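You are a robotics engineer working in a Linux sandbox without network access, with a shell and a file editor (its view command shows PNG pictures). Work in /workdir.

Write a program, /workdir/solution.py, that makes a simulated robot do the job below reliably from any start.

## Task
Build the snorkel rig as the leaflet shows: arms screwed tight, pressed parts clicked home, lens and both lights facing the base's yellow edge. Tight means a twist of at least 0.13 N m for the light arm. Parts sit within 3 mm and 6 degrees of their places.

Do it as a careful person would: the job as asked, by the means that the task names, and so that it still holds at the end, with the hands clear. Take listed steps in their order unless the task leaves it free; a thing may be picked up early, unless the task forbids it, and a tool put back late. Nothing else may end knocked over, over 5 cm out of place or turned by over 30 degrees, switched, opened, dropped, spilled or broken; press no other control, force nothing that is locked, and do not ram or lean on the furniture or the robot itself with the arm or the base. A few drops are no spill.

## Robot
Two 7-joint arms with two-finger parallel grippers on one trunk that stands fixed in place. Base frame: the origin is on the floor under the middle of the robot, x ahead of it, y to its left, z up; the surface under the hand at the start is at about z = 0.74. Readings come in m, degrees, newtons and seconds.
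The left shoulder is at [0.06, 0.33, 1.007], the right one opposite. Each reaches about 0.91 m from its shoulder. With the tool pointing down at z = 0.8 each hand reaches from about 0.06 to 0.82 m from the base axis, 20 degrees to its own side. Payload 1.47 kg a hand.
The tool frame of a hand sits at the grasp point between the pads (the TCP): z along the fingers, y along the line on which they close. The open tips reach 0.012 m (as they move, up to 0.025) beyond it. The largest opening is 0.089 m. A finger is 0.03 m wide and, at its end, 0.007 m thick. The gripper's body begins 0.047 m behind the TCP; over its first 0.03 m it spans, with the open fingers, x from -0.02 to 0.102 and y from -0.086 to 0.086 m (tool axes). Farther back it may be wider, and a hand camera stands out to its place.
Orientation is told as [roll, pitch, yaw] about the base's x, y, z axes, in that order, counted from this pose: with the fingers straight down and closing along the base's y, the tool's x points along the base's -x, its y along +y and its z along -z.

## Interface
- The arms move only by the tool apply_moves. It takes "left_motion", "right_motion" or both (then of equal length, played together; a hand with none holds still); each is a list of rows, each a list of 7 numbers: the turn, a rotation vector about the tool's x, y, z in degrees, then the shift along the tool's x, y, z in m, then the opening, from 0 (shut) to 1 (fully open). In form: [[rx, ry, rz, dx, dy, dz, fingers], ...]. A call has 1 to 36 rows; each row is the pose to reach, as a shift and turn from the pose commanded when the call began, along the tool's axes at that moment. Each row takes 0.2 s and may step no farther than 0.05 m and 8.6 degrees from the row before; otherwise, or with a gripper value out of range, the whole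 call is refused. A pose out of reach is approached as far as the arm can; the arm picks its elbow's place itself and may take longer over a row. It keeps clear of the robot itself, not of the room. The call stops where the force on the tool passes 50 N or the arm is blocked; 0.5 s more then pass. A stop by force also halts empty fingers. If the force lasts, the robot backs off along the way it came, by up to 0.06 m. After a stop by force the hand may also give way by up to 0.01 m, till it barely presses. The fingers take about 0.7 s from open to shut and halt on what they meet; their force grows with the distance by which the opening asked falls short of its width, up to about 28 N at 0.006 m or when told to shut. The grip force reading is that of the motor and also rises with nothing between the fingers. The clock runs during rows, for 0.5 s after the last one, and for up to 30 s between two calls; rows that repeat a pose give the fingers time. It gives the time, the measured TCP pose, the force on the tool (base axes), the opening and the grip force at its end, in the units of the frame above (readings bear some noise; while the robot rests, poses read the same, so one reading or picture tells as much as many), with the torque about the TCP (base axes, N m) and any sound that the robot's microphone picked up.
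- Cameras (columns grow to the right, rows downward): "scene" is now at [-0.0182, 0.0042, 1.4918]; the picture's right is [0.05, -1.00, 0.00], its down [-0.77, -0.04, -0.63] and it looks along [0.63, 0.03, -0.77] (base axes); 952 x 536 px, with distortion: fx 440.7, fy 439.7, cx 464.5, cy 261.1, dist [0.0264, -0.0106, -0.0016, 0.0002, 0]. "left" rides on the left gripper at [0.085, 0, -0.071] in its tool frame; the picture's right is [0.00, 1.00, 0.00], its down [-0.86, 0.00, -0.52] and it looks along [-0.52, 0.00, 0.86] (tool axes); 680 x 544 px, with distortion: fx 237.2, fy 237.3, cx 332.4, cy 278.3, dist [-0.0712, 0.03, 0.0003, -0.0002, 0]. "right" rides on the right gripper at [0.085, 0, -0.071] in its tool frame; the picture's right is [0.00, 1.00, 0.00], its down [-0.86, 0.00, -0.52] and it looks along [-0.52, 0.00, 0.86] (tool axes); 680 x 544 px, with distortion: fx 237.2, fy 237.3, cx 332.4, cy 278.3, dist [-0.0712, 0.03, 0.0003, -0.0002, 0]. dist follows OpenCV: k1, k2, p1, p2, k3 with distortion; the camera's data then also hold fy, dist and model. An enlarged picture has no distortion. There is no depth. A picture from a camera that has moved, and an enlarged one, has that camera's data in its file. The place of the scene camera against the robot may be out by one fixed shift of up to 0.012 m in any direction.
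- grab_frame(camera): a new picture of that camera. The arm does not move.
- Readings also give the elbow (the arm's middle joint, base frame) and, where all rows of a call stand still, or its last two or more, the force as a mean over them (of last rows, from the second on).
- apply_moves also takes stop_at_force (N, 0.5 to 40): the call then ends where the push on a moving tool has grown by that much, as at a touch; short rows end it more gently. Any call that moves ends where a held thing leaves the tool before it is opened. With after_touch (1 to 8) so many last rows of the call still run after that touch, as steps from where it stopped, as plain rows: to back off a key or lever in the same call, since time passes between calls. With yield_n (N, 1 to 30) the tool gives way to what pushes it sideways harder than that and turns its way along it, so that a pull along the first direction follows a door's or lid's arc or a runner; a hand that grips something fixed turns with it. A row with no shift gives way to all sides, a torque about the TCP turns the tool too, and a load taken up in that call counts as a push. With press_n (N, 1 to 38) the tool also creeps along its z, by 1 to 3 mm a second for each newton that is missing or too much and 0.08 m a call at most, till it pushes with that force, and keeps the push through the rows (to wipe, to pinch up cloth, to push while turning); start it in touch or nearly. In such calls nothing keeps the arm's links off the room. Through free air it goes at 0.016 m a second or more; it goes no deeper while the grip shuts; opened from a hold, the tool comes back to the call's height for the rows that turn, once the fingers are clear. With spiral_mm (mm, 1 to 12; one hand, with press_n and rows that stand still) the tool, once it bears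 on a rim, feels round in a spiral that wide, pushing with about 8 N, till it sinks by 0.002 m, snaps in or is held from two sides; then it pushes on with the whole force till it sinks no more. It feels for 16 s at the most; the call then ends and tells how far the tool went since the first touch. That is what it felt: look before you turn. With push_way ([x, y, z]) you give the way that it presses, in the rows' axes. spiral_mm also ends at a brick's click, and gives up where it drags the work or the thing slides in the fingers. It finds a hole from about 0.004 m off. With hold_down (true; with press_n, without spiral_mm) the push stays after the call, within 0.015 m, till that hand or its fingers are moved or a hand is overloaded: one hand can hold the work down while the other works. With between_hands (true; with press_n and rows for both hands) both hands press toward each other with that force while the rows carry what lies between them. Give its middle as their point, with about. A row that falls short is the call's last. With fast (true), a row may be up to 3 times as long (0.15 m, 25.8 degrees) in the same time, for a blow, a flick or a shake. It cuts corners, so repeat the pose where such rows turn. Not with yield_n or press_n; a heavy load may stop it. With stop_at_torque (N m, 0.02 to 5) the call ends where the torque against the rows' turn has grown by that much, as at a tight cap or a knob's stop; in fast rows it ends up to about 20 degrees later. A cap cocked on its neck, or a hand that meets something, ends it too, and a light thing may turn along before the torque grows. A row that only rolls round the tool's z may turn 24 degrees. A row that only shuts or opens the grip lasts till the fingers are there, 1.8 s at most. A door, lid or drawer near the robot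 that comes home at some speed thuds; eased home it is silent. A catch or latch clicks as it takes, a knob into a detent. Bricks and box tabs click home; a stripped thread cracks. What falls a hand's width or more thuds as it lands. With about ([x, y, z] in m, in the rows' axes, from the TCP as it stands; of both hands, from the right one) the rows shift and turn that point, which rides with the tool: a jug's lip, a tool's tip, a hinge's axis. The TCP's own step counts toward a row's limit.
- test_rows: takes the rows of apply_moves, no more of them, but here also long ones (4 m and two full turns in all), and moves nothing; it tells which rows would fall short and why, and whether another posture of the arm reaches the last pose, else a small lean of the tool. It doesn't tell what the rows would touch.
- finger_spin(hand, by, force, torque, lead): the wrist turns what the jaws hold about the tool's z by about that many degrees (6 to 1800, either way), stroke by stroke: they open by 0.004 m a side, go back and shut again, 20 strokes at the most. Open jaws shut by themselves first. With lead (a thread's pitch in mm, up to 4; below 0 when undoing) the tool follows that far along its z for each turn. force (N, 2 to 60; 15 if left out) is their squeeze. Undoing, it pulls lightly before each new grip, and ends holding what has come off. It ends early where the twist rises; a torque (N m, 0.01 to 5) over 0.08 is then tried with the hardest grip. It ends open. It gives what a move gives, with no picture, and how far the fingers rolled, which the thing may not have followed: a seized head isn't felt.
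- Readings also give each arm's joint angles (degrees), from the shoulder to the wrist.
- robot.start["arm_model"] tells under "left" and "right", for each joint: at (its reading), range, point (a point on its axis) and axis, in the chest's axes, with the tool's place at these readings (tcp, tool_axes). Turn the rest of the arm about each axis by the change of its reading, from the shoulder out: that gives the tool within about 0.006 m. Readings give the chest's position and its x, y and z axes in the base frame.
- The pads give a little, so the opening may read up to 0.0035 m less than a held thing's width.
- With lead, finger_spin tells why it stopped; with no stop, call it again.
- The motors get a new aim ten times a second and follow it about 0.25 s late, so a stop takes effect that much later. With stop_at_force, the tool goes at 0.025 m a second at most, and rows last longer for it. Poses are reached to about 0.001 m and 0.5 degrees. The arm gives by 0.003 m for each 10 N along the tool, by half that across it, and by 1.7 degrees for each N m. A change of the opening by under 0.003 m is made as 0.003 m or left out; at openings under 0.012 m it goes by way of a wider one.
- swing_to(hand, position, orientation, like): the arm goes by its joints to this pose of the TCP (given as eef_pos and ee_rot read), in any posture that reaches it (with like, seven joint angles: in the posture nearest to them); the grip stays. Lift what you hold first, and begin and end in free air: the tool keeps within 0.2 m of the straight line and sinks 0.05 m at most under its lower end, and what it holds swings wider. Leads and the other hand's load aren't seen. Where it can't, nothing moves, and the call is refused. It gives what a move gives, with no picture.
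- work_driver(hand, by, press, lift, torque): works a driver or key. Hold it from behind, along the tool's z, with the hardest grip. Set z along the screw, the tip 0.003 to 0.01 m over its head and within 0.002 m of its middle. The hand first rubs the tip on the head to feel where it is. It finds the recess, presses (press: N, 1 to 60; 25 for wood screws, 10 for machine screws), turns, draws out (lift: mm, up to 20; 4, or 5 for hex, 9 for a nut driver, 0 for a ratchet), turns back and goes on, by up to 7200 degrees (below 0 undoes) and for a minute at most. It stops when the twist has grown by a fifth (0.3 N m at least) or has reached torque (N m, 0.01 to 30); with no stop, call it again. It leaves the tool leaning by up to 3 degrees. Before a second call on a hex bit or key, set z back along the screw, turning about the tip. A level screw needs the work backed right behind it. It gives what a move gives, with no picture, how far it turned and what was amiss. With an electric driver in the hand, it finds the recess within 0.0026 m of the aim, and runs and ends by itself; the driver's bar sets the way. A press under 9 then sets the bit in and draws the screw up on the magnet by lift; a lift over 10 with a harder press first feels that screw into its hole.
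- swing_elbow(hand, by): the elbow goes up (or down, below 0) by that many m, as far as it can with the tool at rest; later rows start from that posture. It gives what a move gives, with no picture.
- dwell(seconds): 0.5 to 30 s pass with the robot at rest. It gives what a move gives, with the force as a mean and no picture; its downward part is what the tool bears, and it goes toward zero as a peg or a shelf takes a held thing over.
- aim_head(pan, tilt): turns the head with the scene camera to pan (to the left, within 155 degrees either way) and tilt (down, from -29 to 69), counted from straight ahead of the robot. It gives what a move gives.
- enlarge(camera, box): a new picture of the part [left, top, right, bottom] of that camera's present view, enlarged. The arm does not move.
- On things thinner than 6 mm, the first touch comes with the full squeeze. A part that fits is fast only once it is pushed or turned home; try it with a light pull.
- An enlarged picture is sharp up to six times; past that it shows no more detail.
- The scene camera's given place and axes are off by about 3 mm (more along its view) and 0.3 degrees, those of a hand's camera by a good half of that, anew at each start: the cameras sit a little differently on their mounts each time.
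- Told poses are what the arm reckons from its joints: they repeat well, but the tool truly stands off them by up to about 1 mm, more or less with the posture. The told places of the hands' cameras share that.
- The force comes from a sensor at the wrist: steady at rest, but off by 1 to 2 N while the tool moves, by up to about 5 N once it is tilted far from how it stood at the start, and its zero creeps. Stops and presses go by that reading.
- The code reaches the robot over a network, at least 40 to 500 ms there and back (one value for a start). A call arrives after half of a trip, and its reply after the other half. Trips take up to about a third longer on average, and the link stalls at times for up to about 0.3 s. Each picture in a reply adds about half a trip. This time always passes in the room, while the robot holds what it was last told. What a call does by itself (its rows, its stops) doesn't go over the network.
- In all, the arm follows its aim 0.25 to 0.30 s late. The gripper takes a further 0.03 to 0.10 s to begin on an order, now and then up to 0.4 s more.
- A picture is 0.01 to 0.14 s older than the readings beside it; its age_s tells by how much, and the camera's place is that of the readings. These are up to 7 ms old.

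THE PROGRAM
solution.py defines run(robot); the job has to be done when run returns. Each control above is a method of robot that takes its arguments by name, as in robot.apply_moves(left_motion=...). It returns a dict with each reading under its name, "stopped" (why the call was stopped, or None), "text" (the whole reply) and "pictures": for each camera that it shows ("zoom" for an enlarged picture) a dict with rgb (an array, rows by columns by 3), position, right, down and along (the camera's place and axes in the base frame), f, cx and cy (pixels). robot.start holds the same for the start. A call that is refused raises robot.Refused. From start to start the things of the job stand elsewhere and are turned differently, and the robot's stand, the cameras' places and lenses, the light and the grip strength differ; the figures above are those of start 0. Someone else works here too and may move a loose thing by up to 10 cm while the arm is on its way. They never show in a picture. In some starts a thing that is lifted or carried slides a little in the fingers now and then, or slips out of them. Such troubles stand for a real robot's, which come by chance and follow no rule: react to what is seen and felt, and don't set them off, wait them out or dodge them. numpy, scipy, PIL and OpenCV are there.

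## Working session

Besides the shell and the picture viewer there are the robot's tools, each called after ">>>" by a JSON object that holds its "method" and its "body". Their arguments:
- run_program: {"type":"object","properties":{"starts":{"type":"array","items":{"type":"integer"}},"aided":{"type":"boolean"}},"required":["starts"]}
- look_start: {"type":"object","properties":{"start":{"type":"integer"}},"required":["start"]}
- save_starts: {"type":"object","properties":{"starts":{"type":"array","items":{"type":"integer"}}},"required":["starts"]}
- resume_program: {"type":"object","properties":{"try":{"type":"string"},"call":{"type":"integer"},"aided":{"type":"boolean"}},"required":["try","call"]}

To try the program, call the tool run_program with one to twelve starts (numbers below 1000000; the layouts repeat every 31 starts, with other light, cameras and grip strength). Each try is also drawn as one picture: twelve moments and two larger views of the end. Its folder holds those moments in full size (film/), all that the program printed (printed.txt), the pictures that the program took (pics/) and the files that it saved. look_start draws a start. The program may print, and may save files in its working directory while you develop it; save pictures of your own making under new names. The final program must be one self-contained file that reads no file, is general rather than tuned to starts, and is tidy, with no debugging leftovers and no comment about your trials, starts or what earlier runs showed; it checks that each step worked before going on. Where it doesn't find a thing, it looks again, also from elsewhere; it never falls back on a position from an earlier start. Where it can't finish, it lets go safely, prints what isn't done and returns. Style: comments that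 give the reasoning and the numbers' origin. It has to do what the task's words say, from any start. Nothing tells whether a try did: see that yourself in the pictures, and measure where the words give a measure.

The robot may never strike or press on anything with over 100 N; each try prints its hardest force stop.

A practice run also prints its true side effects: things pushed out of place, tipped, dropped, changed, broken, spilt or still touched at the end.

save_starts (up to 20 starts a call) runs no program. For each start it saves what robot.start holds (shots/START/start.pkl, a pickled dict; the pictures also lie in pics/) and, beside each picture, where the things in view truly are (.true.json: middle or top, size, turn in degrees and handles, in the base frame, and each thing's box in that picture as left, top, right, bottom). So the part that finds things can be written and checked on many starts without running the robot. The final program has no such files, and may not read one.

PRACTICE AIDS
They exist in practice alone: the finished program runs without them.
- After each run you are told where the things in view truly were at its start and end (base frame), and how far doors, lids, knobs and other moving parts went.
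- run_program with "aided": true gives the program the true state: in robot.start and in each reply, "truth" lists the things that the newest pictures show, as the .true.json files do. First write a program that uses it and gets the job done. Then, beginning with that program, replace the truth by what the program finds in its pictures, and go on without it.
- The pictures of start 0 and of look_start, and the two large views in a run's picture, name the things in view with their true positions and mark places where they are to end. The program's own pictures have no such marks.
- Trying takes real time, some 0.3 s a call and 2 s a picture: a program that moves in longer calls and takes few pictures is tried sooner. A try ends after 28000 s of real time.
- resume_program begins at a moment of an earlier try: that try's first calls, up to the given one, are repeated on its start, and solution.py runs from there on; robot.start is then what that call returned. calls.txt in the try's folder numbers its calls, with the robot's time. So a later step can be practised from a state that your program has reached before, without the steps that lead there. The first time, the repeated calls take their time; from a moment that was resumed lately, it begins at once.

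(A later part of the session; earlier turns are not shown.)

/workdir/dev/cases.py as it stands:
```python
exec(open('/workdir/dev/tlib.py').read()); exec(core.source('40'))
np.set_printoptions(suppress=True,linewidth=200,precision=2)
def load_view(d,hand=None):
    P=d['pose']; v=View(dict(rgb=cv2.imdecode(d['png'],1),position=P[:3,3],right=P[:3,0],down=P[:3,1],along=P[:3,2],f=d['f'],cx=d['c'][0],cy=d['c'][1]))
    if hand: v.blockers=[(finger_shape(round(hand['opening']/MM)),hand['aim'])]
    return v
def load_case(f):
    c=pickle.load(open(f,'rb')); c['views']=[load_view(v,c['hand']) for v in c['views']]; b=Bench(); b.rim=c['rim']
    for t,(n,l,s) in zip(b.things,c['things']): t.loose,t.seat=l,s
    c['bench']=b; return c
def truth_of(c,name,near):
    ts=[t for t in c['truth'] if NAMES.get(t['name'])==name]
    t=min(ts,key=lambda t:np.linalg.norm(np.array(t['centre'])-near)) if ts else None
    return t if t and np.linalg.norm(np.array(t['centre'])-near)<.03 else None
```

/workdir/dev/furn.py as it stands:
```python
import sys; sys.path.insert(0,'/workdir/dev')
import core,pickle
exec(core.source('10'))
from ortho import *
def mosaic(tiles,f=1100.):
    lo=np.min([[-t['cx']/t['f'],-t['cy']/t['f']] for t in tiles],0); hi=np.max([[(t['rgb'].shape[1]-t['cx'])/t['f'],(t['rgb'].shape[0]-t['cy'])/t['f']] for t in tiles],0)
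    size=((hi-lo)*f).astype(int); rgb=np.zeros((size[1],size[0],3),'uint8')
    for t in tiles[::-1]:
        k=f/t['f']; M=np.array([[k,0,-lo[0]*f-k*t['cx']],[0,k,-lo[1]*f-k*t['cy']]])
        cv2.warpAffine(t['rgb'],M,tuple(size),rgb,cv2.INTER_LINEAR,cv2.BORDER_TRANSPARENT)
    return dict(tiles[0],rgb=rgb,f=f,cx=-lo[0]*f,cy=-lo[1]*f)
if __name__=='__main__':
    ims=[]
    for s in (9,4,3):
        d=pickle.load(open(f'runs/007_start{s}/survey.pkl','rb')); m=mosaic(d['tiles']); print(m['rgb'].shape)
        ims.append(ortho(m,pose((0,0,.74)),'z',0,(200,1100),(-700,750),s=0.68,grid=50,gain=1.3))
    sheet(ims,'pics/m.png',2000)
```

```bash
cd /workdir && cat dev/trace.py dev/t_mock.py dev/mk dev/lg
```

```text
# ---- dev tracing (never part of the final file)
import pickle as _pk, time as _tm, traceback as _tb, os as _os
from PIL import Image as _Im, ImageDraw as _Dr
_LOG=open('log.txt','w'); _S=dict(t=0,n=0,calls=0,b=None,v=0); _os.makedirs('ov',exist_ok=True); _os.makedirs('cases',exist_ok=True)
np.set_printoptions(suppress=True,linewidth=250)
def say(*a): print(f"[{_S['t']:.0f}s c{_S['calls']}]",*a,file=_LOG,flush=True)
def mm(v): return np.round(np.asarray(v)*1e3,1)
def fp(T): return 'None' if T is None else f"{mm(T[:3,3])}y{yaw_of(T):.1f}l{lean_of(T):.1f}"
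def ft(T): y,l=yaw_and_lean(T); return f"{mm(T[:3,3]).round().astype(int)}y{y:.0f}l{np.round(l).astype(int)}"
def fd(A,B,about=None): d=offset_from(A,B,B[:3,3] if about is None else about); return f"d{mm(d[3:])}r{np.degrees(d[:3]).round(1)}"
_NAMES={'rig base':'base','white dive camera':'camera','anti-fog cartridge':'cartridge','dive filter':'filter','bridge bar':'bar','blue grip':'grip','orange float':'float','dive housing':'housing','housing lid':'lid','bubble level':'level','light arm':'arm','dive light':'light'}
class _Robot:
    def __init__(s,r): s._r=r
    def __getattr__(s,k):
        f=getattr(s._r,k)
        if k in('start','Refused'): return f
        def g(**kw):
            _S['calls']+=1
            try: r=f(**kw)
            except s._r.Refused as x: say('REFUSED',k,str(x)[:200]); raise
            _S['text']=r.get('text',''); _S['t']=r.get('clock',_S['t']) or _S['t']
            if 'truth' in r: _S['truth']=r['truth']
            if k in('apply_moves','finger_spin','swing_to','dwell'):
                h=kw.get('hand') or ('left' if 'left_motion' in kw else 'right'); o={a:b for a,b in kw.items() if not a.endswith('_motion') and a not in('position','orientation','like','hand','push_way','stop_at_force')}
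                extra={a:b for a,b in r.items() if not a.startswith(('left','right','chest','head','truth','pictures','text','clock','stopped'))}
                st=r['stopped']; st='FORCE' if st and 'as much as was asked' in st and k=='apply_moves' else st
                if o or (st and st!='FORCE') or extra or k=='finger_spin' or _S.get('tool') is not None:
                    at=fd(pose(r[h+'_eef_pos'],_S['tool'][:3,:3]),_S['tool']).split('r')[0] if _S.get('tool') is not None else mm(r[h+'_eef_pos'])
                    say(f"   {k[:5]} {h[0]} {o or ''} {at} F{r[h+'_wrist_force']} Tz{r[h+'_wrist_torque'][2]} w{r[h+'_opening']*1e3:.1f} {st or ''} {extra or ''}")
            return r
        return g
def _draw(view,things,tag,zone=None):
    im=_Im.fromarray((view.rgb*1.4).clip(0,255).astype('uint8')); d=_Dr.Draw(im)
    for i,(s,T) in enumerate(things):
        p,a,w,o=view.edges_of(s,T,[*things[:i],*things[i+1:]])
        for (u,v),oo in zip(view.project(p),o): d.rectangle([u,v,u+1,v+1] if view.size[0]<900 else [u,v,u,v],fill=(0,255,255) if oo.any() else (255,0,255))
    _S['n']+=1; d.text((4,16),f"{_S['n']} {tag}",fill=(255,255,0)); im.save(f"ov/{_S['n']:03d}_{tag}.jpg",quality=88); return f"#{_S['n']}"
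def _pv(v): return dict(png=cv2.imencode('.png',v.rgb)[1],pose=v.pose,f=v.focal[1],c=v.centre)
def _case(tag,b,hand,views,**k):
    _pk.dump(dict(tag=tag,views=[_pv(v) for v in views],things=[(t.kind.name,t.loose,t.seat) for t in b.things],rim=b.rim,truth=_S.get('truth',[]),
        hand=hand and dict(name=hand.name,aim=hand.aim,pose=hand.pose,opening=hand.opening,hold=hand.hold,held=hand.held and b.things.index(hand.held),width=hand.width,rgb=hand.camera.table_rgb,on_tool=hand.camera.on_tool),**k),open(f"cases/{_S['n']:03d}_{tag}.pkl",'wb'))
def _wrap(cls,name,before=None,after=None):
    if not hasattr(cls,name): return
    f=getattr(cls,name)
    def g(self,*a,**k):
        c=before(self,*a) if before else None; err=r=None
        try: r=f(self,*a,**k); return r
        except Trouble as e: err=e; raise
        finally:
            try: after and after(self,c,r,err,*a)
            except Exception: say('trace error',_tb.format_exc()[-300:])
    setattr(cls,name,g)
def _truth_err(kind,T):
    c=[t for t in _S.get('truth',[]) if _NAMES.get(t['name'])==kind.name]
    if not c or T is None: return ''
    h=carry(T,kind.shape.hull); m=(h.min(0)+h.max(0))/2 if _S.get('bbox') else carry(T,kind.shape.middle); t=min(c,key=lambda t:np.linalg.norm(m-t['centre']))
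    return f"err{mm(m-t['centre'])}"+(f"y{wrapped(yaw_of(T)-t['yaw'],kind.period):.0f}" if kind.period and t['tilt']<20 else '')+f"t{t['tilt']}/{lean_of(T):.0f}" if np.linalg.norm(m-t['centre'])<.04 else ''
_sc=Finder.score
def _score(s,kind,T,*a):
    r=_sc(s,kind,T,*a); _S['sc'].append((r[0],T,s.view,r[1])); return r
Finder.score=_score; _S['sc']=[]
_fit=fit
def fit(views,things,known,reach=3*MM,others=(),prior=None,zone=None):
    r=_fit(views,things,known,reach,others,prior,zone); _S['fit']=(views,things,prior,r); _S['mets'].append(r[1]); return r
_S['mets']=[]
def _reset(x=None): _S['sc']=[]; _S['mets']=[]; return x
def _a_pin(s,c,r,e,finder,thing,radius):
    k,T=thing.kind,thing.pose; h=_S['hand']
    say('LOW inspect' if r<.62 else 'inspect',k.name,h.name[0],fp(T) if radius>.02 else '',fd(T,c,carry(c,k.shape.middle)),round(r,2),f'n{len(thing.views)}',_truth_err(k,T),_draw(finder.view,[(k.shape,T)],'in_'+k.name))
    _case('in_'+k.name,s,h,[finder.view],index=s.things.index(thing),before=c,T=T)
def _a_hold(s,c,r,e,hand,*a):
    k=hand.held.kind; T=hand.aim@hand.hold; sc=[x[0] for x in _S['sc']]; vs=_S['fit'][0]
    say('SLID hold' if r else 'hold',k.name,f'w{hand.opening*1e3:.1f}',fd(hand.hold,c,np.array([0,0,.019])),np.round([sc[0],max(sc[1:])] if len(sc)>1 else sc,2),_truth_err(k,T),e or '',_draw(vs[0],[(k.shape,T)],'hold_'+k.name))
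    _case('hold_'+k.name,s.bench,hand,vs,before=c)
def _a_rig(s,c,r,e,vs,others):
    b=s.bench; m=_S['mets']; say('LOW rig' if max(m)<.5 else 'rig',fd(b.base.pose,c),f'met{max(m):.2f}/{len(m)}',_truth_err(b.base.kind,b.base.pose),e or '',_draw(vs[0],[b.base.body,*b.riders(b.base,b.base.pose),*others],'rig')); _S['wide']=vs
def _a_sight(s,c,r,e,hand,seat):
    if e: return
    vs,th,nom,(T,met)=_S['fit']; rc=seat.receiver.thing if seat.receiver else s.bench.base
    say('LOW mouth' if met<.45 else 'mouth',rc.kind.name,fd(T,nom,seat.zone(s.bench)[0].mean(0)),f'met{met:.2f}',*[_draw(v,[(rc.kind.shape,T),(hand.held.kind.shape,hand.aim@hand.hold)]+s.bench.bodies(rc),'mouth_'+seat.kind.name) for v in vs])
    _case('sight_'+seat.kind.name,s.bench,hand,_S['wide'],zone=seat.zone(s.bench),receiver=s.bench.things.index(rc))
def _a_verify(s,c,r,e,hand,thing,seat,felt=False):
    k=thing.kind; sc,T,v,ins=_S['sc'][0]
    if thing.loose is not None: T=thing.loose
    say('verify' if seat.thing and sc>.5 else 'LOW verify',k.name,'seated' if seat.thing else 'loose' if thing.loose is not None else 'absent',fd(inverse(s.bench.base.pose)@T,seat.place,carry(seat.place,k.shape.middle)),np.round([sc,max(x[0] for x in _S['sc']),ins],2),_truth_err(k,T),e or '',_draw(v,[(k.shape,T)],'ver_'+k.name))
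    _case('ver_'+k.name,s.bench,hand,[v],index=s.bench.things.index(thing),T=T)
def _a_route(s,c,r,e,bench,hands,thing,seat,holder=None,*a):
    L=_S.get('links')
    if holder and s.found and len(L)==1: return
    say('route' if s.found and len(L)==2 and seat else 'ROUTE',thing.kind.name,'held' if holder else '',f'{_tm.process_time()-c:.1f}s',' '.join(f"{hands[h].name[0]}{lean_of(s.poses[p]@s.tools[g]@pose(rotation=HANGING)):.0f}({s.cost[p,h,g]:.1f})d{1e3*s.firmness[g]:.0f}w{s.widths[g]*1e3:.0f}" for p,h,g in L) if s.found else 'NONE')
def _a_seek(s,c,r,e,finder,things,rounds):
    if not things or _S.get('pin'): return
    out=[]
    for t,b in zip(things,c[1]):
        sc=finder.rating(t.kind,t.pose,s.bodies(t)) if t.pose is not None else 0
        if len(things)<8 or sc<.65: out.append(f"{t.kind.name}:{sc:.2f}"+('' if len(things)>=8 or t.pose is None else ' kept' if t.pose is b else f' {fp(t.pose)}'+('' if b is None else f' moved{distance(b,t.pose)*1e3:.0f}')+' '+_truth_err(t.kind,t.pose)))
    say('SEEK','far' if rounds is FROM_AFAR else 'near',f'{_tm.process_time()-c[0]:.0f}s',*out,_draw(finder.view,s.bodies(),'survey'))
    _case('survey',s,None,[finder.view],missing=[s.things.index(t) for t in things])
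def _tool(T): _S['tool']=T
def _set(k,v): _S[k]=v
_wrap(Builder,'inspect',lambda s,h,*a:_set('hand',h))
_wrap(Bench,'pin_down',lambda s,f,t,*a:(_set('pin',1),_reset(t.pose))[1],lambda *a:(_set('pin',0),_a_pin(*a)))
_wrap(Builder,'measure_hold',lambda s,h,*a:_reset(h.hold),_a_hold)
_wrap(Builder,'locate_rig',lambda s,*a:_reset(s.bench.base.pose),_a_rig)
_wrap(Builder,'sight',None,_a_sight)
_wrap(Builder,'verify',lambda *a:_reset(),_a_verify)
_wrap(Builder,'drive',lambda s,h,seat,level:_tool(pose((*h.aim[:2,3],level),h.aim[:3,:3])),lambda s,c,r,e,*a:(_tool(None),r is False and say('STUCK')))
_wrap(Builder,'let_go',lambda *a:_tool(None))
_wrap(Builder,'hunt',lambda s,t,*a:say('HUNT',t.kind.name))
_wrap(Builder,'fill',lambda s,seat:say('=====',seat.kind.name,mm(seat.place[:3,3]),f'cpu{_tm.process_time():.0f}'),lambda s,c,r,e,seat:(_tool(None),e and say('TROUBLE',e)))
_wrap(Builder,'travel',lambda s,*a:_S['t'],lambda s,c,r,e,h,goal,*a:say('go' if r else 'NOGO',h.name[0],ft(goal),f"{_S['t']-c:.0f}s",'' if r else f"q{h.joints.round().astype(int)} at {ft(h.pose)} {e or ''}"))
_wrap(Hand,'reaches',None,lambda s,c,r,e,*a:r or say('UNREACH',_S.get('text','')[:300]))
_wrap(Hand,'follow',None,lambda s,c,r,e,poses:r is False and say('SHORT',s.name[0],ft(s.pose),'for',ft(poses[-1]),s.joints.round().astype(int)))
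_wrap(Hand,'swing_home',lambda s:(s.joints,_S['t']),lambda s,c,r,e:say('swing',s.name[0],c[0].round().astype(int),s.joints.round().astype(int),f"{_S['t']-c[1]:.0f}s",e or ''))
_wrap(Builder,'set_up',None,lambda s,c,r,e:say('set up',e or '',*[t.kind.name+_truth_err(t.kind,t.pose)[3:].split(']')[0] for t in s.bench.placed() if _truth_err(t.kind,t.pose)]))
_wrap(Route,'chain',None,lambda s,c,r,e,*a:_set('links',r))
_wrap(Route,'__init__',lambda *a:_tm.process_time(),_a_route)
_wrap(Bench,'seek',lambda s,f,things,*a:(_tm.process_time(),[t.pose for t in things]),_a_seek)
_wrap(HandCamera,'calibrate',lambda s:s.on_tool,lambda s,c,r,e,*a:say('mount',s.name,fd(s.on_tool,c),round(r,2)))
_run=run
def run(robot):
    try: _run(_Robot(robot))
    except Exception: say('EXC',_tb.format_exc()); print('EXC',_tb.format_exc()[-200:])
    say('END',f'cpu{_tm.process_time():.0f}')
# kinematic mock: no real vision; runs the Builder on a surveyed bench to catch planning and Python bugs
exec(open('/workdir/dev/cases.py').read().replace("source('40')","source('99')"))
from furn import mosaic
import os
def load(f_):
    if 'cases' in f_: return load_case(f_)['bench']
    d=pickle.load(open(f_,'rb')); c=f_+'.bench2'; b=Bench()
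    if not os.path.exists(c):
        v=View(mosaic(d['tiles']) if 'tiles' in d else d['pic']); f=Finder(v,table_colour(v),np.array([.6,0,.74])); b.find_table(f); b.seek(f,[t for t in b.things if t.pose is None],FROM_AFAR)
        pickle.dump((b.rim,[t.loose for t in b.things]),open(c,'wb'))
    b.rim,L=pickle.load(open(c,'rb'))
    for t,l in zip(b.things,L): t.loose=l
    return b
class Mock:
    class Refused(Exception): pass
    def __init__(s):
        s.start=pickle.load(open('shots/0/start.pkl','rb')); s.r=dict(s.start); s.t=0; s.aim={}
        for h in('left','right'): s.aim[h]=pose(s.r[h+'_eef_pos'],HANGING)
    def rep(s,**k):
        for h,T in s.aim.items():
            s.r[h+'_eef_pos']=T[:3,3]; s.r[h+'_ee_rot']=Rotation.from_matrix(T[:3,:3]@HANGING).as_euler('xyz',degrees=True)
        s.r['stopped']=None; s.r['text']='twist'; return dict(s.r,heard='snap',**k)
    def test_rows(s,**k):
        assert all(len(v)<=36 for v in k.values()); return dict(text='every row is in reach')
    def apply_moves(s,**k):
        for h in('left','right'):
            rows=k.get(h+'_motion')
            if rows:
                A=s.aim[h]; prev=A; assert len(rows)<=36
                for r in rows:
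                    T=A@pose(r[3:6],Rotation.from_rotvec(r[:3],degrees=True).as_matrix())
                    assert distance(T,prev)<=.05 and angle_between(T,prev)<=8.6,(distance(T,prev),angle_between(T,prev)); prev=T; s.t+=.2
                s.aim[h]=T; s.r[h+'_opening']=max(r[6]*.089,s.width if r[6]==0 else 0); s.t+=.8
                hd=B.hands[h=='right']; j=list(s.r[h+'_joint angles']); j[6]=hd.side*hd.roll(T); s.r[h+'_joint angles']=j
        return s.rep()
    def swing_to(s,hand,position,orientation,like=None):
        s.aim[hand]=pose(position,Rotation.from_euler('xyz',orientation,degrees=True).as_matrix()@HANGING); s.r[hand+'_joint angles']=like; return s.rep()
    def finger_spin(s,hand,**k): s.aim[hand]=shifted(s.aim[hand],-.003*UP); return s.rep(stopped='torque')
    def aim_head(s,**k): return s.rep()
    def dwell(s,**k): return s.rep()
    def grab_frame(s,camera): return s.start
    def enlarge(s,camera,box):
        p=s.start['pictures'][camera]; assert 0<=box[0]<box[2]<=p['rgb'].shape[1] and 0<=box[1]<box[3]<=p['rgb'].shape[0],box
        k=170/(box[2]-box[0]); s.t+=.5
        return dict(pictures=dict(zoom=dict(p,dist=None,rgb=np.full((136,170,3),100,np.uint8),f=p['f']*k,fy=p['f']*k,cx=(p['cx']-box[0])*k,cy=(p['cy']-box[1])*k)))
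_ri=Route.__init__; _ch=Route.chain
def ch(s,*a): s.links=_ch(s,*a); return s.links
def ri(s,*a,**k):
    t=time.time(); _ri(s,*a,**k); 
    if s.found: R.width=s.width
    txt=' '.join(f"{s.hands[h].name[0]}{lean_of(s.poses[p]@s.tools[g]@pose(rotation=HANGING)):.0f}({s.cost[p,h,g]:.1f})d{1e3*s.firmness[g]:.0f}w{s.widths[g]*1e3:.0f}" for p,h,g in s.links) if s.found else 'NONE'
    if V and (len(a)<5 or not s.found) or not s.found or len(a)<5 and (a[3] is None or len(s.links)>2+2*(s.kind.name=='light') or time.time()-t>8): print('  route',s.kind.name,f'{time.time()-t:.1f}s',txt,flush=True)
Route.__init__=ri; Route.chain=ch
_tr=Builder.travel
def tr(s,h,goal,*a):
    r=_tr(s,h,goal,*a)
    if not r: print('  NOGO',h.name,goal[:3,3],h.held and h.held.kind.name)
    return r
Builder.travel=tr
_ti=Trouble.__init__
Trouble.__init__=lambda s,*a:(print('  trouble',*a),_ti(s,*a))[1]
V='-v' in sys.argv
benches=[(a,load(a)) for a in sys.argv[1:] if a[0]!='-']
def fit(views,things,*a,**k): return things[0][1],0.8
def best_fit(views,things,*a,**k): return things[0][1],0.8
Finder.score=lambda *a:(0.9,1.0); Finder.search=lambda *a,**k:[]; Bench.find_table=lambda *a:None; Bench.seek=lambda *a:None; Bench.review=lambda *a:[]
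if __name__=='__main__':
  for f_,b in benches:
    R=Mock(); B=Builder(R); B.bench=b; t0=time.time()
    B.build(); print(f_,'robot time',round(R.t),'cpu',round(time.time()-t0),'seated',sum(t.seat is not None for t in B.bench.things),flush=True)
#!/bin/bash
cd /workdir && python3 dev/mkexp.py 99 "$@" dev/trace.py && python3 dev/names.py
#!/bin/bash
# lg RUN
grep -v "text: \[\]" /workdir/runs/$1/log.txt | grep -v "route.*held.* [lr][0-9]*([0-9.]*)d[0-9]*w[0-9]*$" | sed 's/stopped in row [0-9]* ([a-z]* hand)://; s/; the commanded.*//; s/  */ /g; s/\[ /[/g; s/\. / /g; s/\.\]/]/g; s/-0\([] ]\)/0\1/g; s/^\[\([0-9]*\)s c\([0-9]*\)\]/\1c\2/' | cut -c1-${W:-220}
```

```bash
cd /workdir && dev/mk && python3 dev/t_mock.py runs/007_start7/survey.pkl -v 2>&1 | tail -30
```

```text
  route bar 0.2s l11(3.6)d6w28 l10(1.9)d6w28
  route bar 0.2s l11(3.6)d6w28 l10(1.9)d6w28
  route arm 0.1s l10(0.5)d42w16 l10(0.2)d42w16 l0(0.2)d42w16 l0(0.3)d42w16
  route arm 0.1s l20(0.4)d42w16 l20(0.4)d42w16 l0(0.2)d42w16 l0(0.3)d42w16
  route arm 0.1s l0(0.2)d42w16 l0(0.3)d42w16
  route arm 0.1s l0(0.2)d42w16 l0(0.4)d42w16
  route float 0.7s l20(1.2)d12w46 l20(1.9)d12w46
  route float 1.5s l10(1.3)d8w46 l10(1.3)d8w46
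  route float 0.1s NONE
  route float 0.1s r20(1.0)d30w46 r20(0.5)d30w46 l0(0.3)d30w46 l0(0.4)d30w46
  route float 0.1s NONE
  route float 0.1s l0(0.3)d30w46 l0(0.4)d30w46
  route float 0.1s NONE
  trouble no grasp takes the float home
  route float 0.1s NONE
  trouble no grasp takes the float home
  route float 0.1s NONE
  trouble no grasp takes the float home
  route float 0.1s NONE
  trouble no grasp takes the float home
  route float 0.1s NONE
  trouble no grasp takes the float home
  route float 0.1s NONE
  trouble no grasp takes the float home
  route float 0.1s NONE
  trouble no grasp takes the float home
  route float 0.1s NONE
  trouble no grasp takes the float home
Stopped: no grasp takes the float home. Not mounted: float, level, light, light
runs/007_start7/survey.pkl robot time 565 cpu 17 seated 13
```

>>> {"method": "run_program", "body": {"starts": [0,4], "aided": true}}

```text
start 0: the program ran to its end; ended at 380 s after 207 calls; force stops 0; side effects: none; picture: runs/015_start0/film.png
truly, at the start (base frame, m): rig base middle [0.515, 0.019, 0.797], turned 117.0 degrees; white dive camera middle [0.713, -0.299, 0.766], turned -94.0 degrees; anti-fog cartridge middle [0.53, -0.419, 0.766], turned -72.0 degrees; dive filter middle [0.588, -0.327, 0.78], turned -84.0 degrees; bridge bar middle [0.748, 0.084, 0.762], turned -91.0 degrees; blue grip middle [0.589, 0.212, 0.782], turned 148.0 degrees; orange float middle [0.819, 0.281, 0.761], turned -144.0 degrees; orange float middle [0.501, 0.199, 0.761], turned -146.0 degrees; blue grip middle [0.657, 0.194, 0.782], turned 114.0 degrees; orange float middle [0.782, -0.279, 0.761], turned -116.0 degrees; orange float middle [0.683, -0.124, 0.761], turned -26.0 degrees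; dive housing middle [0.454, -0.212, 0.761], turned 91.0 degrees; housing lid middle [0.585, -0.181, 0.753], turned 65.0 degrees; bubble level middle [0.528, -0.33, 0.748], turned -180.0 degrees; light arm middle [0.613, 0.476, 0.809], turned -56.0 degrees; dive light middle [0.528, 0.452, 0.767], turned -121.0 degrees
truly, at the end (base frame, m): rig base middle [0.506, 0.025, 0.797], turned 118.0 degrees; white dive camera middle [0.713, -0.299, 0.766], turned -94.0 degrees; anti-fog cartridge middle [0.491, 0.054, 0.781], turned -63.0 degrees; dive filter middle [0.588, -0.327, 0.78], turned -84.0 degrees; bridge bar middle [0.748, 0.084, 0.762], turned -91.0 degrees; blue grip middle [0.589, 0.212, 0.782], turned 148.0 degrees; orange float middle [0.819, 0.281, 0.761], turned -144.0 degrees; orange float middle [0.501, 0.199, 0.761], turned -146.0 degrees; blue grip middle [0.657, 0.194, 0.782], turned 114.0 degrees; orange float middle [0.782, -0.279, 0.761], turned -116.0 degrees; orange float middle [0.683, -0.124, 0.761], turned -26.0 degrees; dive housing middle [0.511, 0.028, 0.772], turned 117.0 degrees; housing lid middle [0.585, -0.181, 0.753], turned 65.0 degrees; bubble level middle [0.528, -0.33, 0.748], turned -180.0 degrees; light arm middle [0.613, 0.476, 0.809], turned -56.0 degrees; dive light middle [0.528, 0.452, 0.767], turned -121.0 degrees
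Stopped: the cartridge has moved. Not mounted: cartridge, camera, lid, filter, grip, grip, bar, arm, arm, float, float, float, float, level, light, light

start 4: the program ran to its end; ended at 1377 s after 615 calls; force stops 0; side effects: none; picture: runs/015_start4/film.png
truly, at the start (base frame, m): rig base middle [0.589, -0.044, 0.797], turned -92.0 degrees; white dive camera middle [0.402, -0.13, 0.766], turned 59.0 degrees; anti-fog cartridge middle [0.5, -0.384, 0.766], turned -51.0 degrees; dive filter middle [0.628, -0.47, 0.78], turned -75.0 degrees; bridge bar middle [0.723, -0.153, 0.748], turned -102.0 degrees; blue grip middle [0.632, 0.128, 0.782], turned 140.0 degrees; orange float middle [0.794, 0.124, 0.761], turned -154.0 degrees; orange float middle [0.688, 0.053, 0.761], turned 30.0 degrees; blue grip middle [0.496, -0.024, 0.782], turned -105.0 degrees; orange float middle [0.626, -0.357, 0.761], turned -84.0 degrees; orange float middle [0.583, -0.234, 0.761], turned 164.0 degrees; dive housing middle [0.463, -0.232, 0.761], turned 104.0 degrees; housing lid middle [0.334, -0.297, 0.753], turned 83.0 degrees; bubble level middle [0.44, -0.358, 0.748], turned -149.0 degrees; light arm middle [0.582, 0.369, 0.809], turned -59.0 degrees; dive light middle [0.433, 0.333, 0.762], turned 101.0 degrees
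truly, at the end (base frame, m): rig base middle [0.589, -0.044, 0.797], turned -92.0 degrees; white dive camera middle [0.591, -0.036, 0.781], turned -92.0 degrees; anti-fog cartridge middle [0.589, -0.077, 0.781], turned 88.0 degrees; dive filter middle [0.564, -0.035, 0.788], turned 88.0 degrees; bridge bar middle [0.591, -0.044, 0.844], turned -92.0 degrees; blue grip middle [0.594, 0.055, 0.793], turned 108.0 degrees; orange float middle [0.594, 0.055, 0.923], turned -171.0 degrees; orange float middle [0.594, 0.055, 0.881], turned 28.0 degrees; blue grip middle [0.586, -0.144, 0.793], turned -122.0 degrees; orange float middle [0.586, -0.144, 0.923], turned -71.0 degrees; orange float middle [0.587, -0.144, 0.881], turned 131.0 degrees; dive housing middle [0.584, -0.044, 0.772], turned -92.0 degrees; housing lid middle [0.59, -0.044, 0.8], turned 88.0 degrees; bubble level middle [0.591, -0.044, 0.853], turned -120.0 degrees; light arm middle [0.586, -0.144, 0.901], turned -118.0 degrees; dive light middle [0.586, -0.144, 0.97], turned -93.0 degrees
The snorkel rig is built.
```

```bash
cd /workdir && W=260 dev/lg 015_start0 | head -120
```

```text
0c2 mount left d[0.6 0.2 -0.6]r[0 0 0] 0.75
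6c4 swing l [60 -33 -33 121 -17 88 -148] [-142 52 136 119 -34 101 40] 5s 
6c6 mount right d[-0.7 0.5 3.2]r[0.1 -0.1 -0.1] 0.77
13c8 swing r [52 -10 -23 114 -4 76 -149] [-142 52 136 119 -34 101 40] 5s 
14c14 SEEK far 18s housing:0.62 #1
38c16 go r [496 -7 865]y-143l[0 0] 24s 
38c17 inspect base r [515.3 18.2 739.8]y117.3l0.2 d[-8.6 3.9 -0.2]r[0.1 -0.1 0.5] 0.86 n1 err[1 -0.4 -0.2]y0t0/0 #2
38c17 set up base[1 -0.4 -0.2 float[1.3 -0.6 0 float[-0.5 0.3 0.1 float[-0.2 1.7 0 float[1.7 -1 0 grip[-0.6 0.7 0.3 grip[-0.9 0.7 0.3 lid[1.1 -0.6 -0.1 cartridge[1.5 -1.6 0 level[2.3 -2.3 0.3 light[0.7 0.3 -0.9 filter[0.9 -1 0 arm[-0.4 1.4 0.1 bar[4.7 0.7 -4.7
38c17 ===== housing [0 0 11] cpu23
44c19 route housing 0.2s l0(0.4)d30w38 l0(0.3)d30w38
52c23 go l [445 -181 836]y91l[0 0] 8s 
52c24 inspect housing l [447.6 -212 738.7]y90.4l0.3 d[2.6 -0.4 -1.4]r[0.1 0.2 -0.2] 0.88 n1 err[0.2 0.1 -1.4]y-1t0/0 #3
56c27 inspect housing l d[-0.1 0.3 0.6]r[0.1 0 0 ] 0.85 n2 err[0.1 0.3 -0.8]y-1t0/0 #4
64c32 go l [512 79 813]y117l[0 0] 3s 
64c35 hold housing w38.0 d[-0.3 -0.2 0.1]r[0 0.3 0.3] [0.85] err[0.5 -0.3 -0.1]y-0t1/0 #5
64c35 rig d[-1.1 0.4 0.4]r[0 0.2 -0.6] met0.79/1 err[0 0 0.2]y-0t0/0 #6
64c35 mouth base d[0.1 -0.3 0.1]r[0 -0.1 0 ] met0.84 #7
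68c37 apply l d[-0.1 0.2 4.3] F[-0.8, 0.6, 0.2] Tz-0.04 w38.0 FORCE 
69c38 apply l d[-0.1 0.2 4.3] F[-0.9, 0.7, -0.1] Tz-0.05 w38.0 
70c39 apply l d[-0.1 0.2 4.3] F[-0.5, 0.4, 0.1] Tz-0.03 w38.0 FORCE 
80c40 apply l {'press_n': 8, 'spiral_mm': 3} d[-6.4 2.8 0.7] F[-0.3, 1.1, 2.2] Tz0.0 w38.0 it sank and bears again, or is held from two sides
81c41 apply l d[-6.2 2.4 0.2] F[-2.0, 2.9, 6.1] Tz-0.08 w38.0 
82c42 apply l d[-6.1 2.5 0 ] F[-1.9, 1.8, 6.7] Tz-0.07 w38.0 
83c43 apply l d[-6 2.6 -0.1] F[-2.9, 2.2, 8.9] Tz-0.08 w38.0 
84c44 apply l d[-6 2.6 -0.1] F[-3.8, 3.3, 14.6] Tz-0.13 w38.0 
85c45 apply l d[-5.9 2.6 -0.1] F[-6.2, 3.2, 20.7] Tz-0.11 w38.0 
86c46 apply l d[-5.9 2.6 -0.1] F[-6.1, 3.6, 24.1] Tz-0.11 w38.0 
88c47 apply l d[-5.9 2.7 -0.3] F[-7.0, 3.5, 29.0] Tz-0.09 w38.0 
88c48 apply l d[-6.5 2.9 -0.1] F[2.7, -0.6, 9.0] Tz0.01 w38.0 
90c49 apply l d[-7.3 3.4 0.7] F[3.8, -1.7, 3.0] Tz0.01 w38.0 
90c50 apply l d[-7.8 3.6 0.8] F[2.6, -2.0, 0.9] Tz0.04 w38.0 
92c51 apply l d[-7.7 3.6 0.9] F[2.5, -1.3, -0.5] Tz0.04 w38.0 
92c51 STUCK
94c54 go l [511 79 813]y117l[0 0] 1s 
94c57 hold housing w38.0 d[0 0 -0.2]r[0 -0.3 0 ] [0.83] err[-1.2 0.5 0.3]y-0t0/0 #8
94c57 rig d[-7.3 0.3 -0.3]r[-0.1 0.1 0.3] met0.73/14 err[-0.1 -1.9 -0.1]y0t0/0 #9
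94c57 mouth base d[0 0 0]r[0 0 0] met0.80 #10
99c59 apply l d[0.6 -1.1 6.4] F[0.1, -0.2, 0.1] Tz0.0 w38.0 FORCE 
100c60 apply l d[0.6 -1.1 6.5] F[0.0, 0.0, 0.0] Tz0.01 w38.0 
102c61 apply l d[0.6 -1 6.2] F[0.2, -0.4, 0.9] Tz0.0 w38.0 FORCE 
119c62 apply l {'press_n': 8, 'spiral_mm': 3} d[-1.2 6.7 0.8] F[1.1, -2.7, 6.9] Tz0.28 w38.0 {'the left tool went since the first touch': [-0.0016, 0.0075, -0.0049]}
120c63 apply l d[-1.2 6.8 0.5] F[-1.4, -1.0, 13.0] Tz0.03 w38.0 
121c64 apply l d[-1.2 6.8 0.6] F[-0.7, -1.4, 11.3] Tz0.03 w38.0 
122c65 apply l d[-1.2 6.8 0.6] F[-0.7, -1.4, 11.3] Tz0.04 w38.0 
123c66 apply l d[-1.1 6.8 0.3] F[-2.3, -0.5, 15.0] Tz0.03 w38.0 
124c67 apply l d[-1.2 6.9 -0.3] F[-1.8, -0.1, 18.1] Tz0.04 w38.0 
125c68 apply l d[-1.1 6.5 -0.7] F[-4.8, 0.0, 25.1] Tz-0.07 w38.0 {'heard': 'snap'}
126c69 apply l d[-1.2 6.4 -0.6] F[6.2, -3.9, 5.6] Tz-0.03 w38.0 
130c73 verify housing seated d[0.4 -0.6 0.9]r[2.9 -1.4 0 ] [0.69 0.72 1 ] err[2.1 -5.8 0.8]y0t0/3 #11
130c73 ===== cartridge [33.2 0 14.8] cpu28
137c75 swing l [-70 -32 23 122 12 88 -10] [-142 52 136 119 -34 101 40] 3s 
137c76 route cartridge 1.8s r0(1.3)d12w29 r0(1.3)d12w29
144c79 go r [532 -421 865]y109l[0 0] 6s 
144c80 inspect cartridge r [531.1 -419.4 740.2]y108.0l0.3 d[-0.4 1.3 0.2]r[-0.4 -0.2 -0.5] 0.99 n1 err[1.1 -0.2 0.2]y-0t0/0 #12
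148c83 inspect cartridge r d[0.1 -0.1 0.4]r[0.2 0 0 ] 0.98 n2 err[1.1 -0.4 0.6]y0t0/0 #13
152c87 UNREACH right hand would fall short: row 26, 27, 28, 29, 30 (row 26: joint 7 at its end (1 is at the shoulder); short by 0.004 m and 73.0 degrees; another posture of the arm reaches the last pose)
152c87 NOGO r [525 37 878]y-63l[0 0] 0s q[-74 28 66 123 -34 50 85] at [530 -419 840]y108l[0 0] 
157c89 go r [503 81 878]y117l[0 0] 5s 
157c92 hold cartridge w28.9 d[0 0.3 0 ]r[-0.2 0.2 0.3] [0.95] err[1.4 -0.8 -0.8]y-0t1/0 #14
157c92 rig d[1.9 1.9 -0.7]r[0 0 0.2] met0.65/1 err[2.7 -4.1 -0.8]y0t0/0 #15
157c92 mouth housing d[0 0 -0.1]r[0 0 -0.2] met0.68 #16
161c94 apply r d[-0.9 0.9 37.6] F[0.4, 0.2, 0.5] Tz0.0 w28.9 FORCE 
162c95 apply r d[-0.8 0.9 37.6] F[0.1, 0.1, 0.2] Tz0.0 w28.9 
164c96 apply r d[-0.7 1.1 37.6] F[0.2, 0.1, 0.4] Tz0.0 w28.9 FORCE 
173c97 apply r {'press_n': 8, 'spiral_mm': 3} d[-3.9 4.3 0.9] F[0.3, 0.0, 0.6] Tz-0.01 w28.9 it sank and bears again, or is held from two sides
174c98 apply r d[-3.7 4.5 0.8] F[-1.1, -1.9, 5.7] Tz-0.01 w28.9 
177c101 LOW verify cartridge loose d[-0.2 0 9 ]r[-0.2 0.1 -0.4] [0.51 0.77 0.57] err[3.8 -4.2 8.1]y-0t0/0 #17
177c101 TROUBLE the cartridge isn't home
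177c101 ===== cartridge [33.2 0 14.8] cpu33
181c107 SEEK far 0s cartridge:0.35 kept #18
181c107 route cartridge 3.0s l0(1.2)d12w29 l0(1.2)d12w29
190c109 go l [493 50 888]y117l[0 0] 9s 
190c110 inspect cartridge l [492.7 51.6 761.5]y116.8l1.4 d[-0.9 1.2 -1.5]r[1.3 0.7 0 ] 0.83 n2 err[2.9 -3 6.5]y-0t0/1 #19
194c113 inspect cartridge l d[-0.6 0.4 -4.7]r[-6.3 -1.1 1.7] 0.86 n3 err[2.3 -2.6 1.8]y2t0/5 #20
196c114 TROUBLE the cartridge has moved
196c114 ===== cartridge [33.2 0 14.8] cpu38
200c116 route cartridge 3.0s l5(1.3)d12w29 l0(1.2)d12w29
208c118 go l [491 60 882]y118l[-5 -1] 8s 
208c119 inspect cartridge l [493.4 52.1 755.3]y116.4l4.0 d[-0.1 2.1 -1.6]r[2 -2 -1.9] 0.85 n3 err[2.2 -0.5 0.3]y-1t0/4 #21
212c122 inspect cartridge l d[-1 0 -0.8]r[-0.7 1.5 0.8] 0.89 n3 err[1.2 -0.5 -0.6]y0t0/4 #22
215c125 apply l d[-0.2 -0.2 0.5] F[-1.1, 2.0, 6.5] Tz0.0 w28.9 
218c128 LOW verify cartridge loose d[0.3 0.3 7.8]r[-1.8 0.2 -1.2] [0.58 0.83 0.6 ] err[2.3 -3.9 6.8]y-1t0/2 #23
218c128 TROUBLE the cartridge isn't home
218c128 ===== cartridge [33.2 0 14.8] cpu43
223c130 route cartridge 3.0s l2(1.2)d12w29 l0(1.2)d12w29
232c133 go l [490 49 887]y116l[1 -2] 9s 
232c134 inspect cartridge l [477.9 67.1 777.9]y115.2l37.6 d[-5.2 4.8 10.7]r[28.7 25.3 2.7] 0.83 n2 err[-2.9 0.9 17.5]y-2t0/38 #24
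232c134 route cartridge 2.5s r38(2.1)d12w29 r0(1.5)d12w29
242c136 swing l [-70 -32 23 122 12 88 -10] [-141 52 136 119 -34 101 40] 3s 
249c139 go r [527 8 877]y-62l[29 24] 17s 
249c140 inspect cartridge r [478.9 57.3 764 ]y-63.7l18.3 d[-1.4 -0.2 -9.8]r[-22.8 -7 2.8] 0.91 n3 err[-4.4 0.7 7.7]y-1t0/18 #25
249c140 route cartridge 3.2s l13(1.3)d12w29 l10(1.5)d12w29
263c143 go l [508 60 886]y119l[-3 13] 14s 
263c144 inspect cartridge l [478.7 57.9 760.9]y116.6l17.5 d[-0.7 0.2 -3 ]r[1 -1.2 -0.1] 0.68 n3 err[-5.1 0.9 4.7]y-0t0/18 #26
267c147 inspect cartridge l d[4.7 0.8 -2.9]r[-3 -13.1 -0.9] 0.81 n3 err[-0.3 1.7 1.8]y0t0/5 #27
269c148 TROUBLE the cartridge has moved
269c148 ===== cartridge [33.2 0 14.8] cpu55
273c150 route cartridge 3.2s l5(1.4)d12w29 l0(1.2)d12w29
281c152 go l [496 49 882]y117l[4 3] 8s 
281c153 inspect cartridge l [490.3 56.5 756.8]y117.4l3.3 d[0.4 -0.5 0 ]r[-1.1 -1.2 0 ] 0.87 n3 err[0.1 1.3 1.8]y0t0/3 #28
285c156 inspect cartridge l d[1.8 -2.1 -0.3]r[-6.5 -5.3 -1.5] 0.88 n3 err[1.9 -0.8 1.4]y-1t0/5 #29
287c157 TROUBLE the cartridge has moved
287c157 ===== cartridge [33.2 0 14.8] cpu60
291c159 route cartridge 2.9s l5(1.4)d12w29 l0(1.2)d12w29
299c161 go l [487 60 881]y116l[-4 -3] 8s 
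299c162 inspect cartridge l [490.3 58.2 755.8]y116.8l4.2 d[-2 3.2 -0.7]r[7.8 4.8 0.9] 0.82 n3 err[-0.1 2.4 0.8]y-0t0/4 #30
299c162 route cartridge 3.5s l4(1.5)d12w29 l0(1.2)d12w29
304c164 go l [493 50 881]y117l[4 1] 5s 
304c165 inspect cartridge l [495.9 51.3 757.1]y113.9l6.0 d[2.8 -3.6 1.1]r[-7.4 -6.2 -2.8] 0.87 n3 err[2.7 -1.2 1.9]y-3t0/6 #31
304c165 route cartridge 3.1s l6(1.4)d12w29 l0(1.2)d12w29
309c167 go l [485 59 882]y114l[-3 -5] 5s 
309c168 inspect cartridge l [490.8 57.3 757.1]y116.6l4.5 d[-2.4 2.5 0.1]r[7.8 6.1 2.7] 0.8 n3 err[0.3 1.3 2 ]y-0t0/5 #32
309c168 route cartridge 3.2s l5(1.3)d12w29 l0(1.2)d12w29
314c170 go l [493 48 882]y117l[4 1] 5s 
314c171 inspect cartridge l [492.2 46.8 758.3]y-60.7l7.3 d[0.5 -5.2 1.1]r[-11.6 -1.9 2.6] 0.89 n3 err[0.8 -3.9 3.1]y2t0/7 #33
314c171 route cartridge 2.9s l7(1.3)d12w29 l0(1.2)d12w29
319c173 go l [490 62 882]y119l[-7 -1] 5s 
319c174 inspect cartridge l [490.8 57.4 756.5]y116.0l4.4 d[-0.8 5.3 -1.7]r[11.7 1.1 -3.2] 0.84 n3 err[0 1.4 1.4]y-1t0/4 #34
319c174 route cartridge 3.2s l4(1.4)d12w29 l0(1.2)d12w29
324c176 go l [492 48 881]y116l[4 0] 5s 
```

```bash
cd /workdir && W=200 dev/lg 015_start4 | grep -E "=====|TROUBLE|STUCK|SLID|LOW|ROUTE|SEEK|HUNT|NOGO|UNREACH|SHORT|REFUSED|EXC|END|swing|spiral"
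```

```text
7c4 swing l [39 -15 -2 108 0 87 -143] [-142 52 136 119 -34 101 40] 5s 
16c8 swing r [65 -30 -25 114 -12 94 -138] [-142 52 136 119 -34 101 40] 7s 
18c14 SEEK far 19s camera:0.00 #1
47c18 ===== housing [0 0 11] cpu24
54c24 SEEK far 2s camera:0.00 #3
108c53 ===== cartridge [33.2 0 14.8] cpu30
114c59 SEEK far 1s camera:0.68 [404.2 -129 740 ]y59.6l0.0 err[1.9 1.1 0.2]y1t0/0 #10
155c78 ===== camera [-8 0 14.8] cpu36
199c100 ===== lid [0 0 47.2] cpu39
209c103 swing r [-59 -30 16 122 8 88 -6] [-142 52 136 119 -34 101 40] 4s 
228c114 TROUBLE the lid slipped out of the hand
228c114 ===== lid [0 0 47.2] cpu40
232c120 SEEK far 0s lid:0.67 [338.2 -293 740 ]y83.1l0.0 err[4.2 2 -0.1]y0t0/0 #25
277c144 ===== filter [-8 -26.6 14.4] cpu44
324c166 apply r {'press_n': 8, 'spiral_mm': 3} d[0.2 -0.5 1.6] F[0.4, -0.4, 0.4] Tz0.0 w4.8 it sank and bears again, or is held from two sides
329c170 ===== grip [-100 0 11] cpu48
377c193 ===== grip [100 0 11] cpu51
425c216 ===== bar [0 0 95.5] cpu56
430c218 ROUTE bar 6.8s r6(3.6)d3w10 r20(3.6)d3w10 r0(2.3)d6w28 r0(1.5)d6w28
444c222 ROUTE bar 5.8s r13(3.4)d3w10 r10(3.3)d3w10 r0(2.3)d6w28 r0(1.5)d6w28
479c232 ROUTE bar held 5.3s r10(2.8)d3w10 r0(2.3)d6w28 r0(1.5)d6w28
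489c235 SLID hold bar w9.9 d[-5.1 0 -1.4]r[-0.1 12.6 0 ] [0.51 0.69] err[-4.4 0 -1 ]y-0t2/13 #53
489c235 ROUTE bar held 5.7s r3(1.9)d4w10 r0(2.3)d6w28 r0(1.5)d6w28
511c245 ROUTE bar 7.1s l4(3.5)d3w10 l10(3.5)d3w10 r0(2.2)d6w28 r0(1.5)d6w28
543c257 ROUTE bar held 4.6s l10(3.0)d3w10 r0(2.2)d6w28 r0(1.5)d6w28
551c260 SLID hold bar w9.9 d[5.6 -0.1 1.6]r[-0.8 -16.6 -0.1] [0.59 0.68] err[0.5 -0.5 -0.5]y-1t17/17 #58
551c260 ROUTE bar held 4.9s l7(6.7)d1w10 r0(2.2)d6w28 r0(1.5)d6w28
560c263 SLID hold bar w9.9 d[-5.6 -0.1 0.5]r[-0.2 15.3 -0.7] [0.62 0.77] err[-1.7 0.7 0 ]y-1t1/15 #59
560c263 ROUTE bar held 4.8s l9(8.0)d1w10 r0(2.2)d6w28 r0(1.5)d6w28
618c295 ===== arm [-100 0 104] cpu129
740c319 ===== arm [100 0 104] cpu133
748c321 swing l [-93 -40 37 121 23 92 -22] [-142 52 136 119 -34 101 40] 4s 
748c322 ROUTE arm 0.1s l0(0.2)d42w16 l0(0.2)d42w16 r0(0.2)d42w16 r0(0.2)d42w16
766c332 ROUTE arm held 0.1s l0(0.2)d42w16 r0(0.2)d42w16 r0(0.2)d42w16
807c359 SLID hold arm w15.6 d[-0.1 0 22.5]r[0.1 0.4 0 ] [0.27 0.57] err[0.9 -0.6 2.7]t0/0 #81
902c370 ===== float [-100 0 120] cpu144
907c373 REFUSED swing_to it found no way there; nothing moved
907c373 swing r [-78 -35 28 122 16 89 -14] [-78 -35 28 122 16 89 -14] 0s 
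960c396 ===== float [100 0 120] cpu155
1012c420 ===== float [-100 0 162] cpu162
1020c422 swing r [-64 -30 19 122 10 88 -8] [-142 52 136 119 -34 101 40] 4s 
1060c444 ===== float [100 0 162] cpu166
1102c466 ===== level [0 0 104] cpu168
1143c488 apply r {'press_n': 8, 'spiral_mm': 3} d[-1.7 0 1.1] F[-0.4, 0.2, 0.5] Tz0.0 w25.5 it sank and bears again, or is held from two sides
1155c497 ===== light [-100 0 207.5] cpu173
1160c499 ROUTE light 0.3s l8(0.5)d16w62 l10(0.6)d16w62 r40(1.4)d16w62 r40(2.6)d16w62
1167c503 ROUTE light 0.3s l5(0.6)d16w62 l0(0.6)d16w62 r40(1.3)d16w62 r40(2.6)d16w62
1184c513 ROUTE light held 0.3s l0(0.6)d16w62 r40(1.3)d16w62 r40(2.6)d16w62
1228c536 UNREACH right hand would fall short: row 27, 28 (row 27: joint 7 at its end (1 is at the shoulder); short by 0.001 m and 25.0 degrees; another posture of the arm reaches the last pose)
1228c536 NOGO r [596 79 1020]y88l[40 -2] 0s q[-15 65 69 122 -92 23 20] at [340 164 804]y-90l[38 0] 
1228c536 ROUTE light held 0.1s r40(1.3)d16w62 l10(0.3)d30w62 l10(0.6)d30w62
1302c578 ===== light [100 0 207.5] cpu184
1377c615 swing r [-70 -32 23 122 12 88 -10] [-142 52 136 119 -34 101 40] 4s 
1377c615 END cpu191
```

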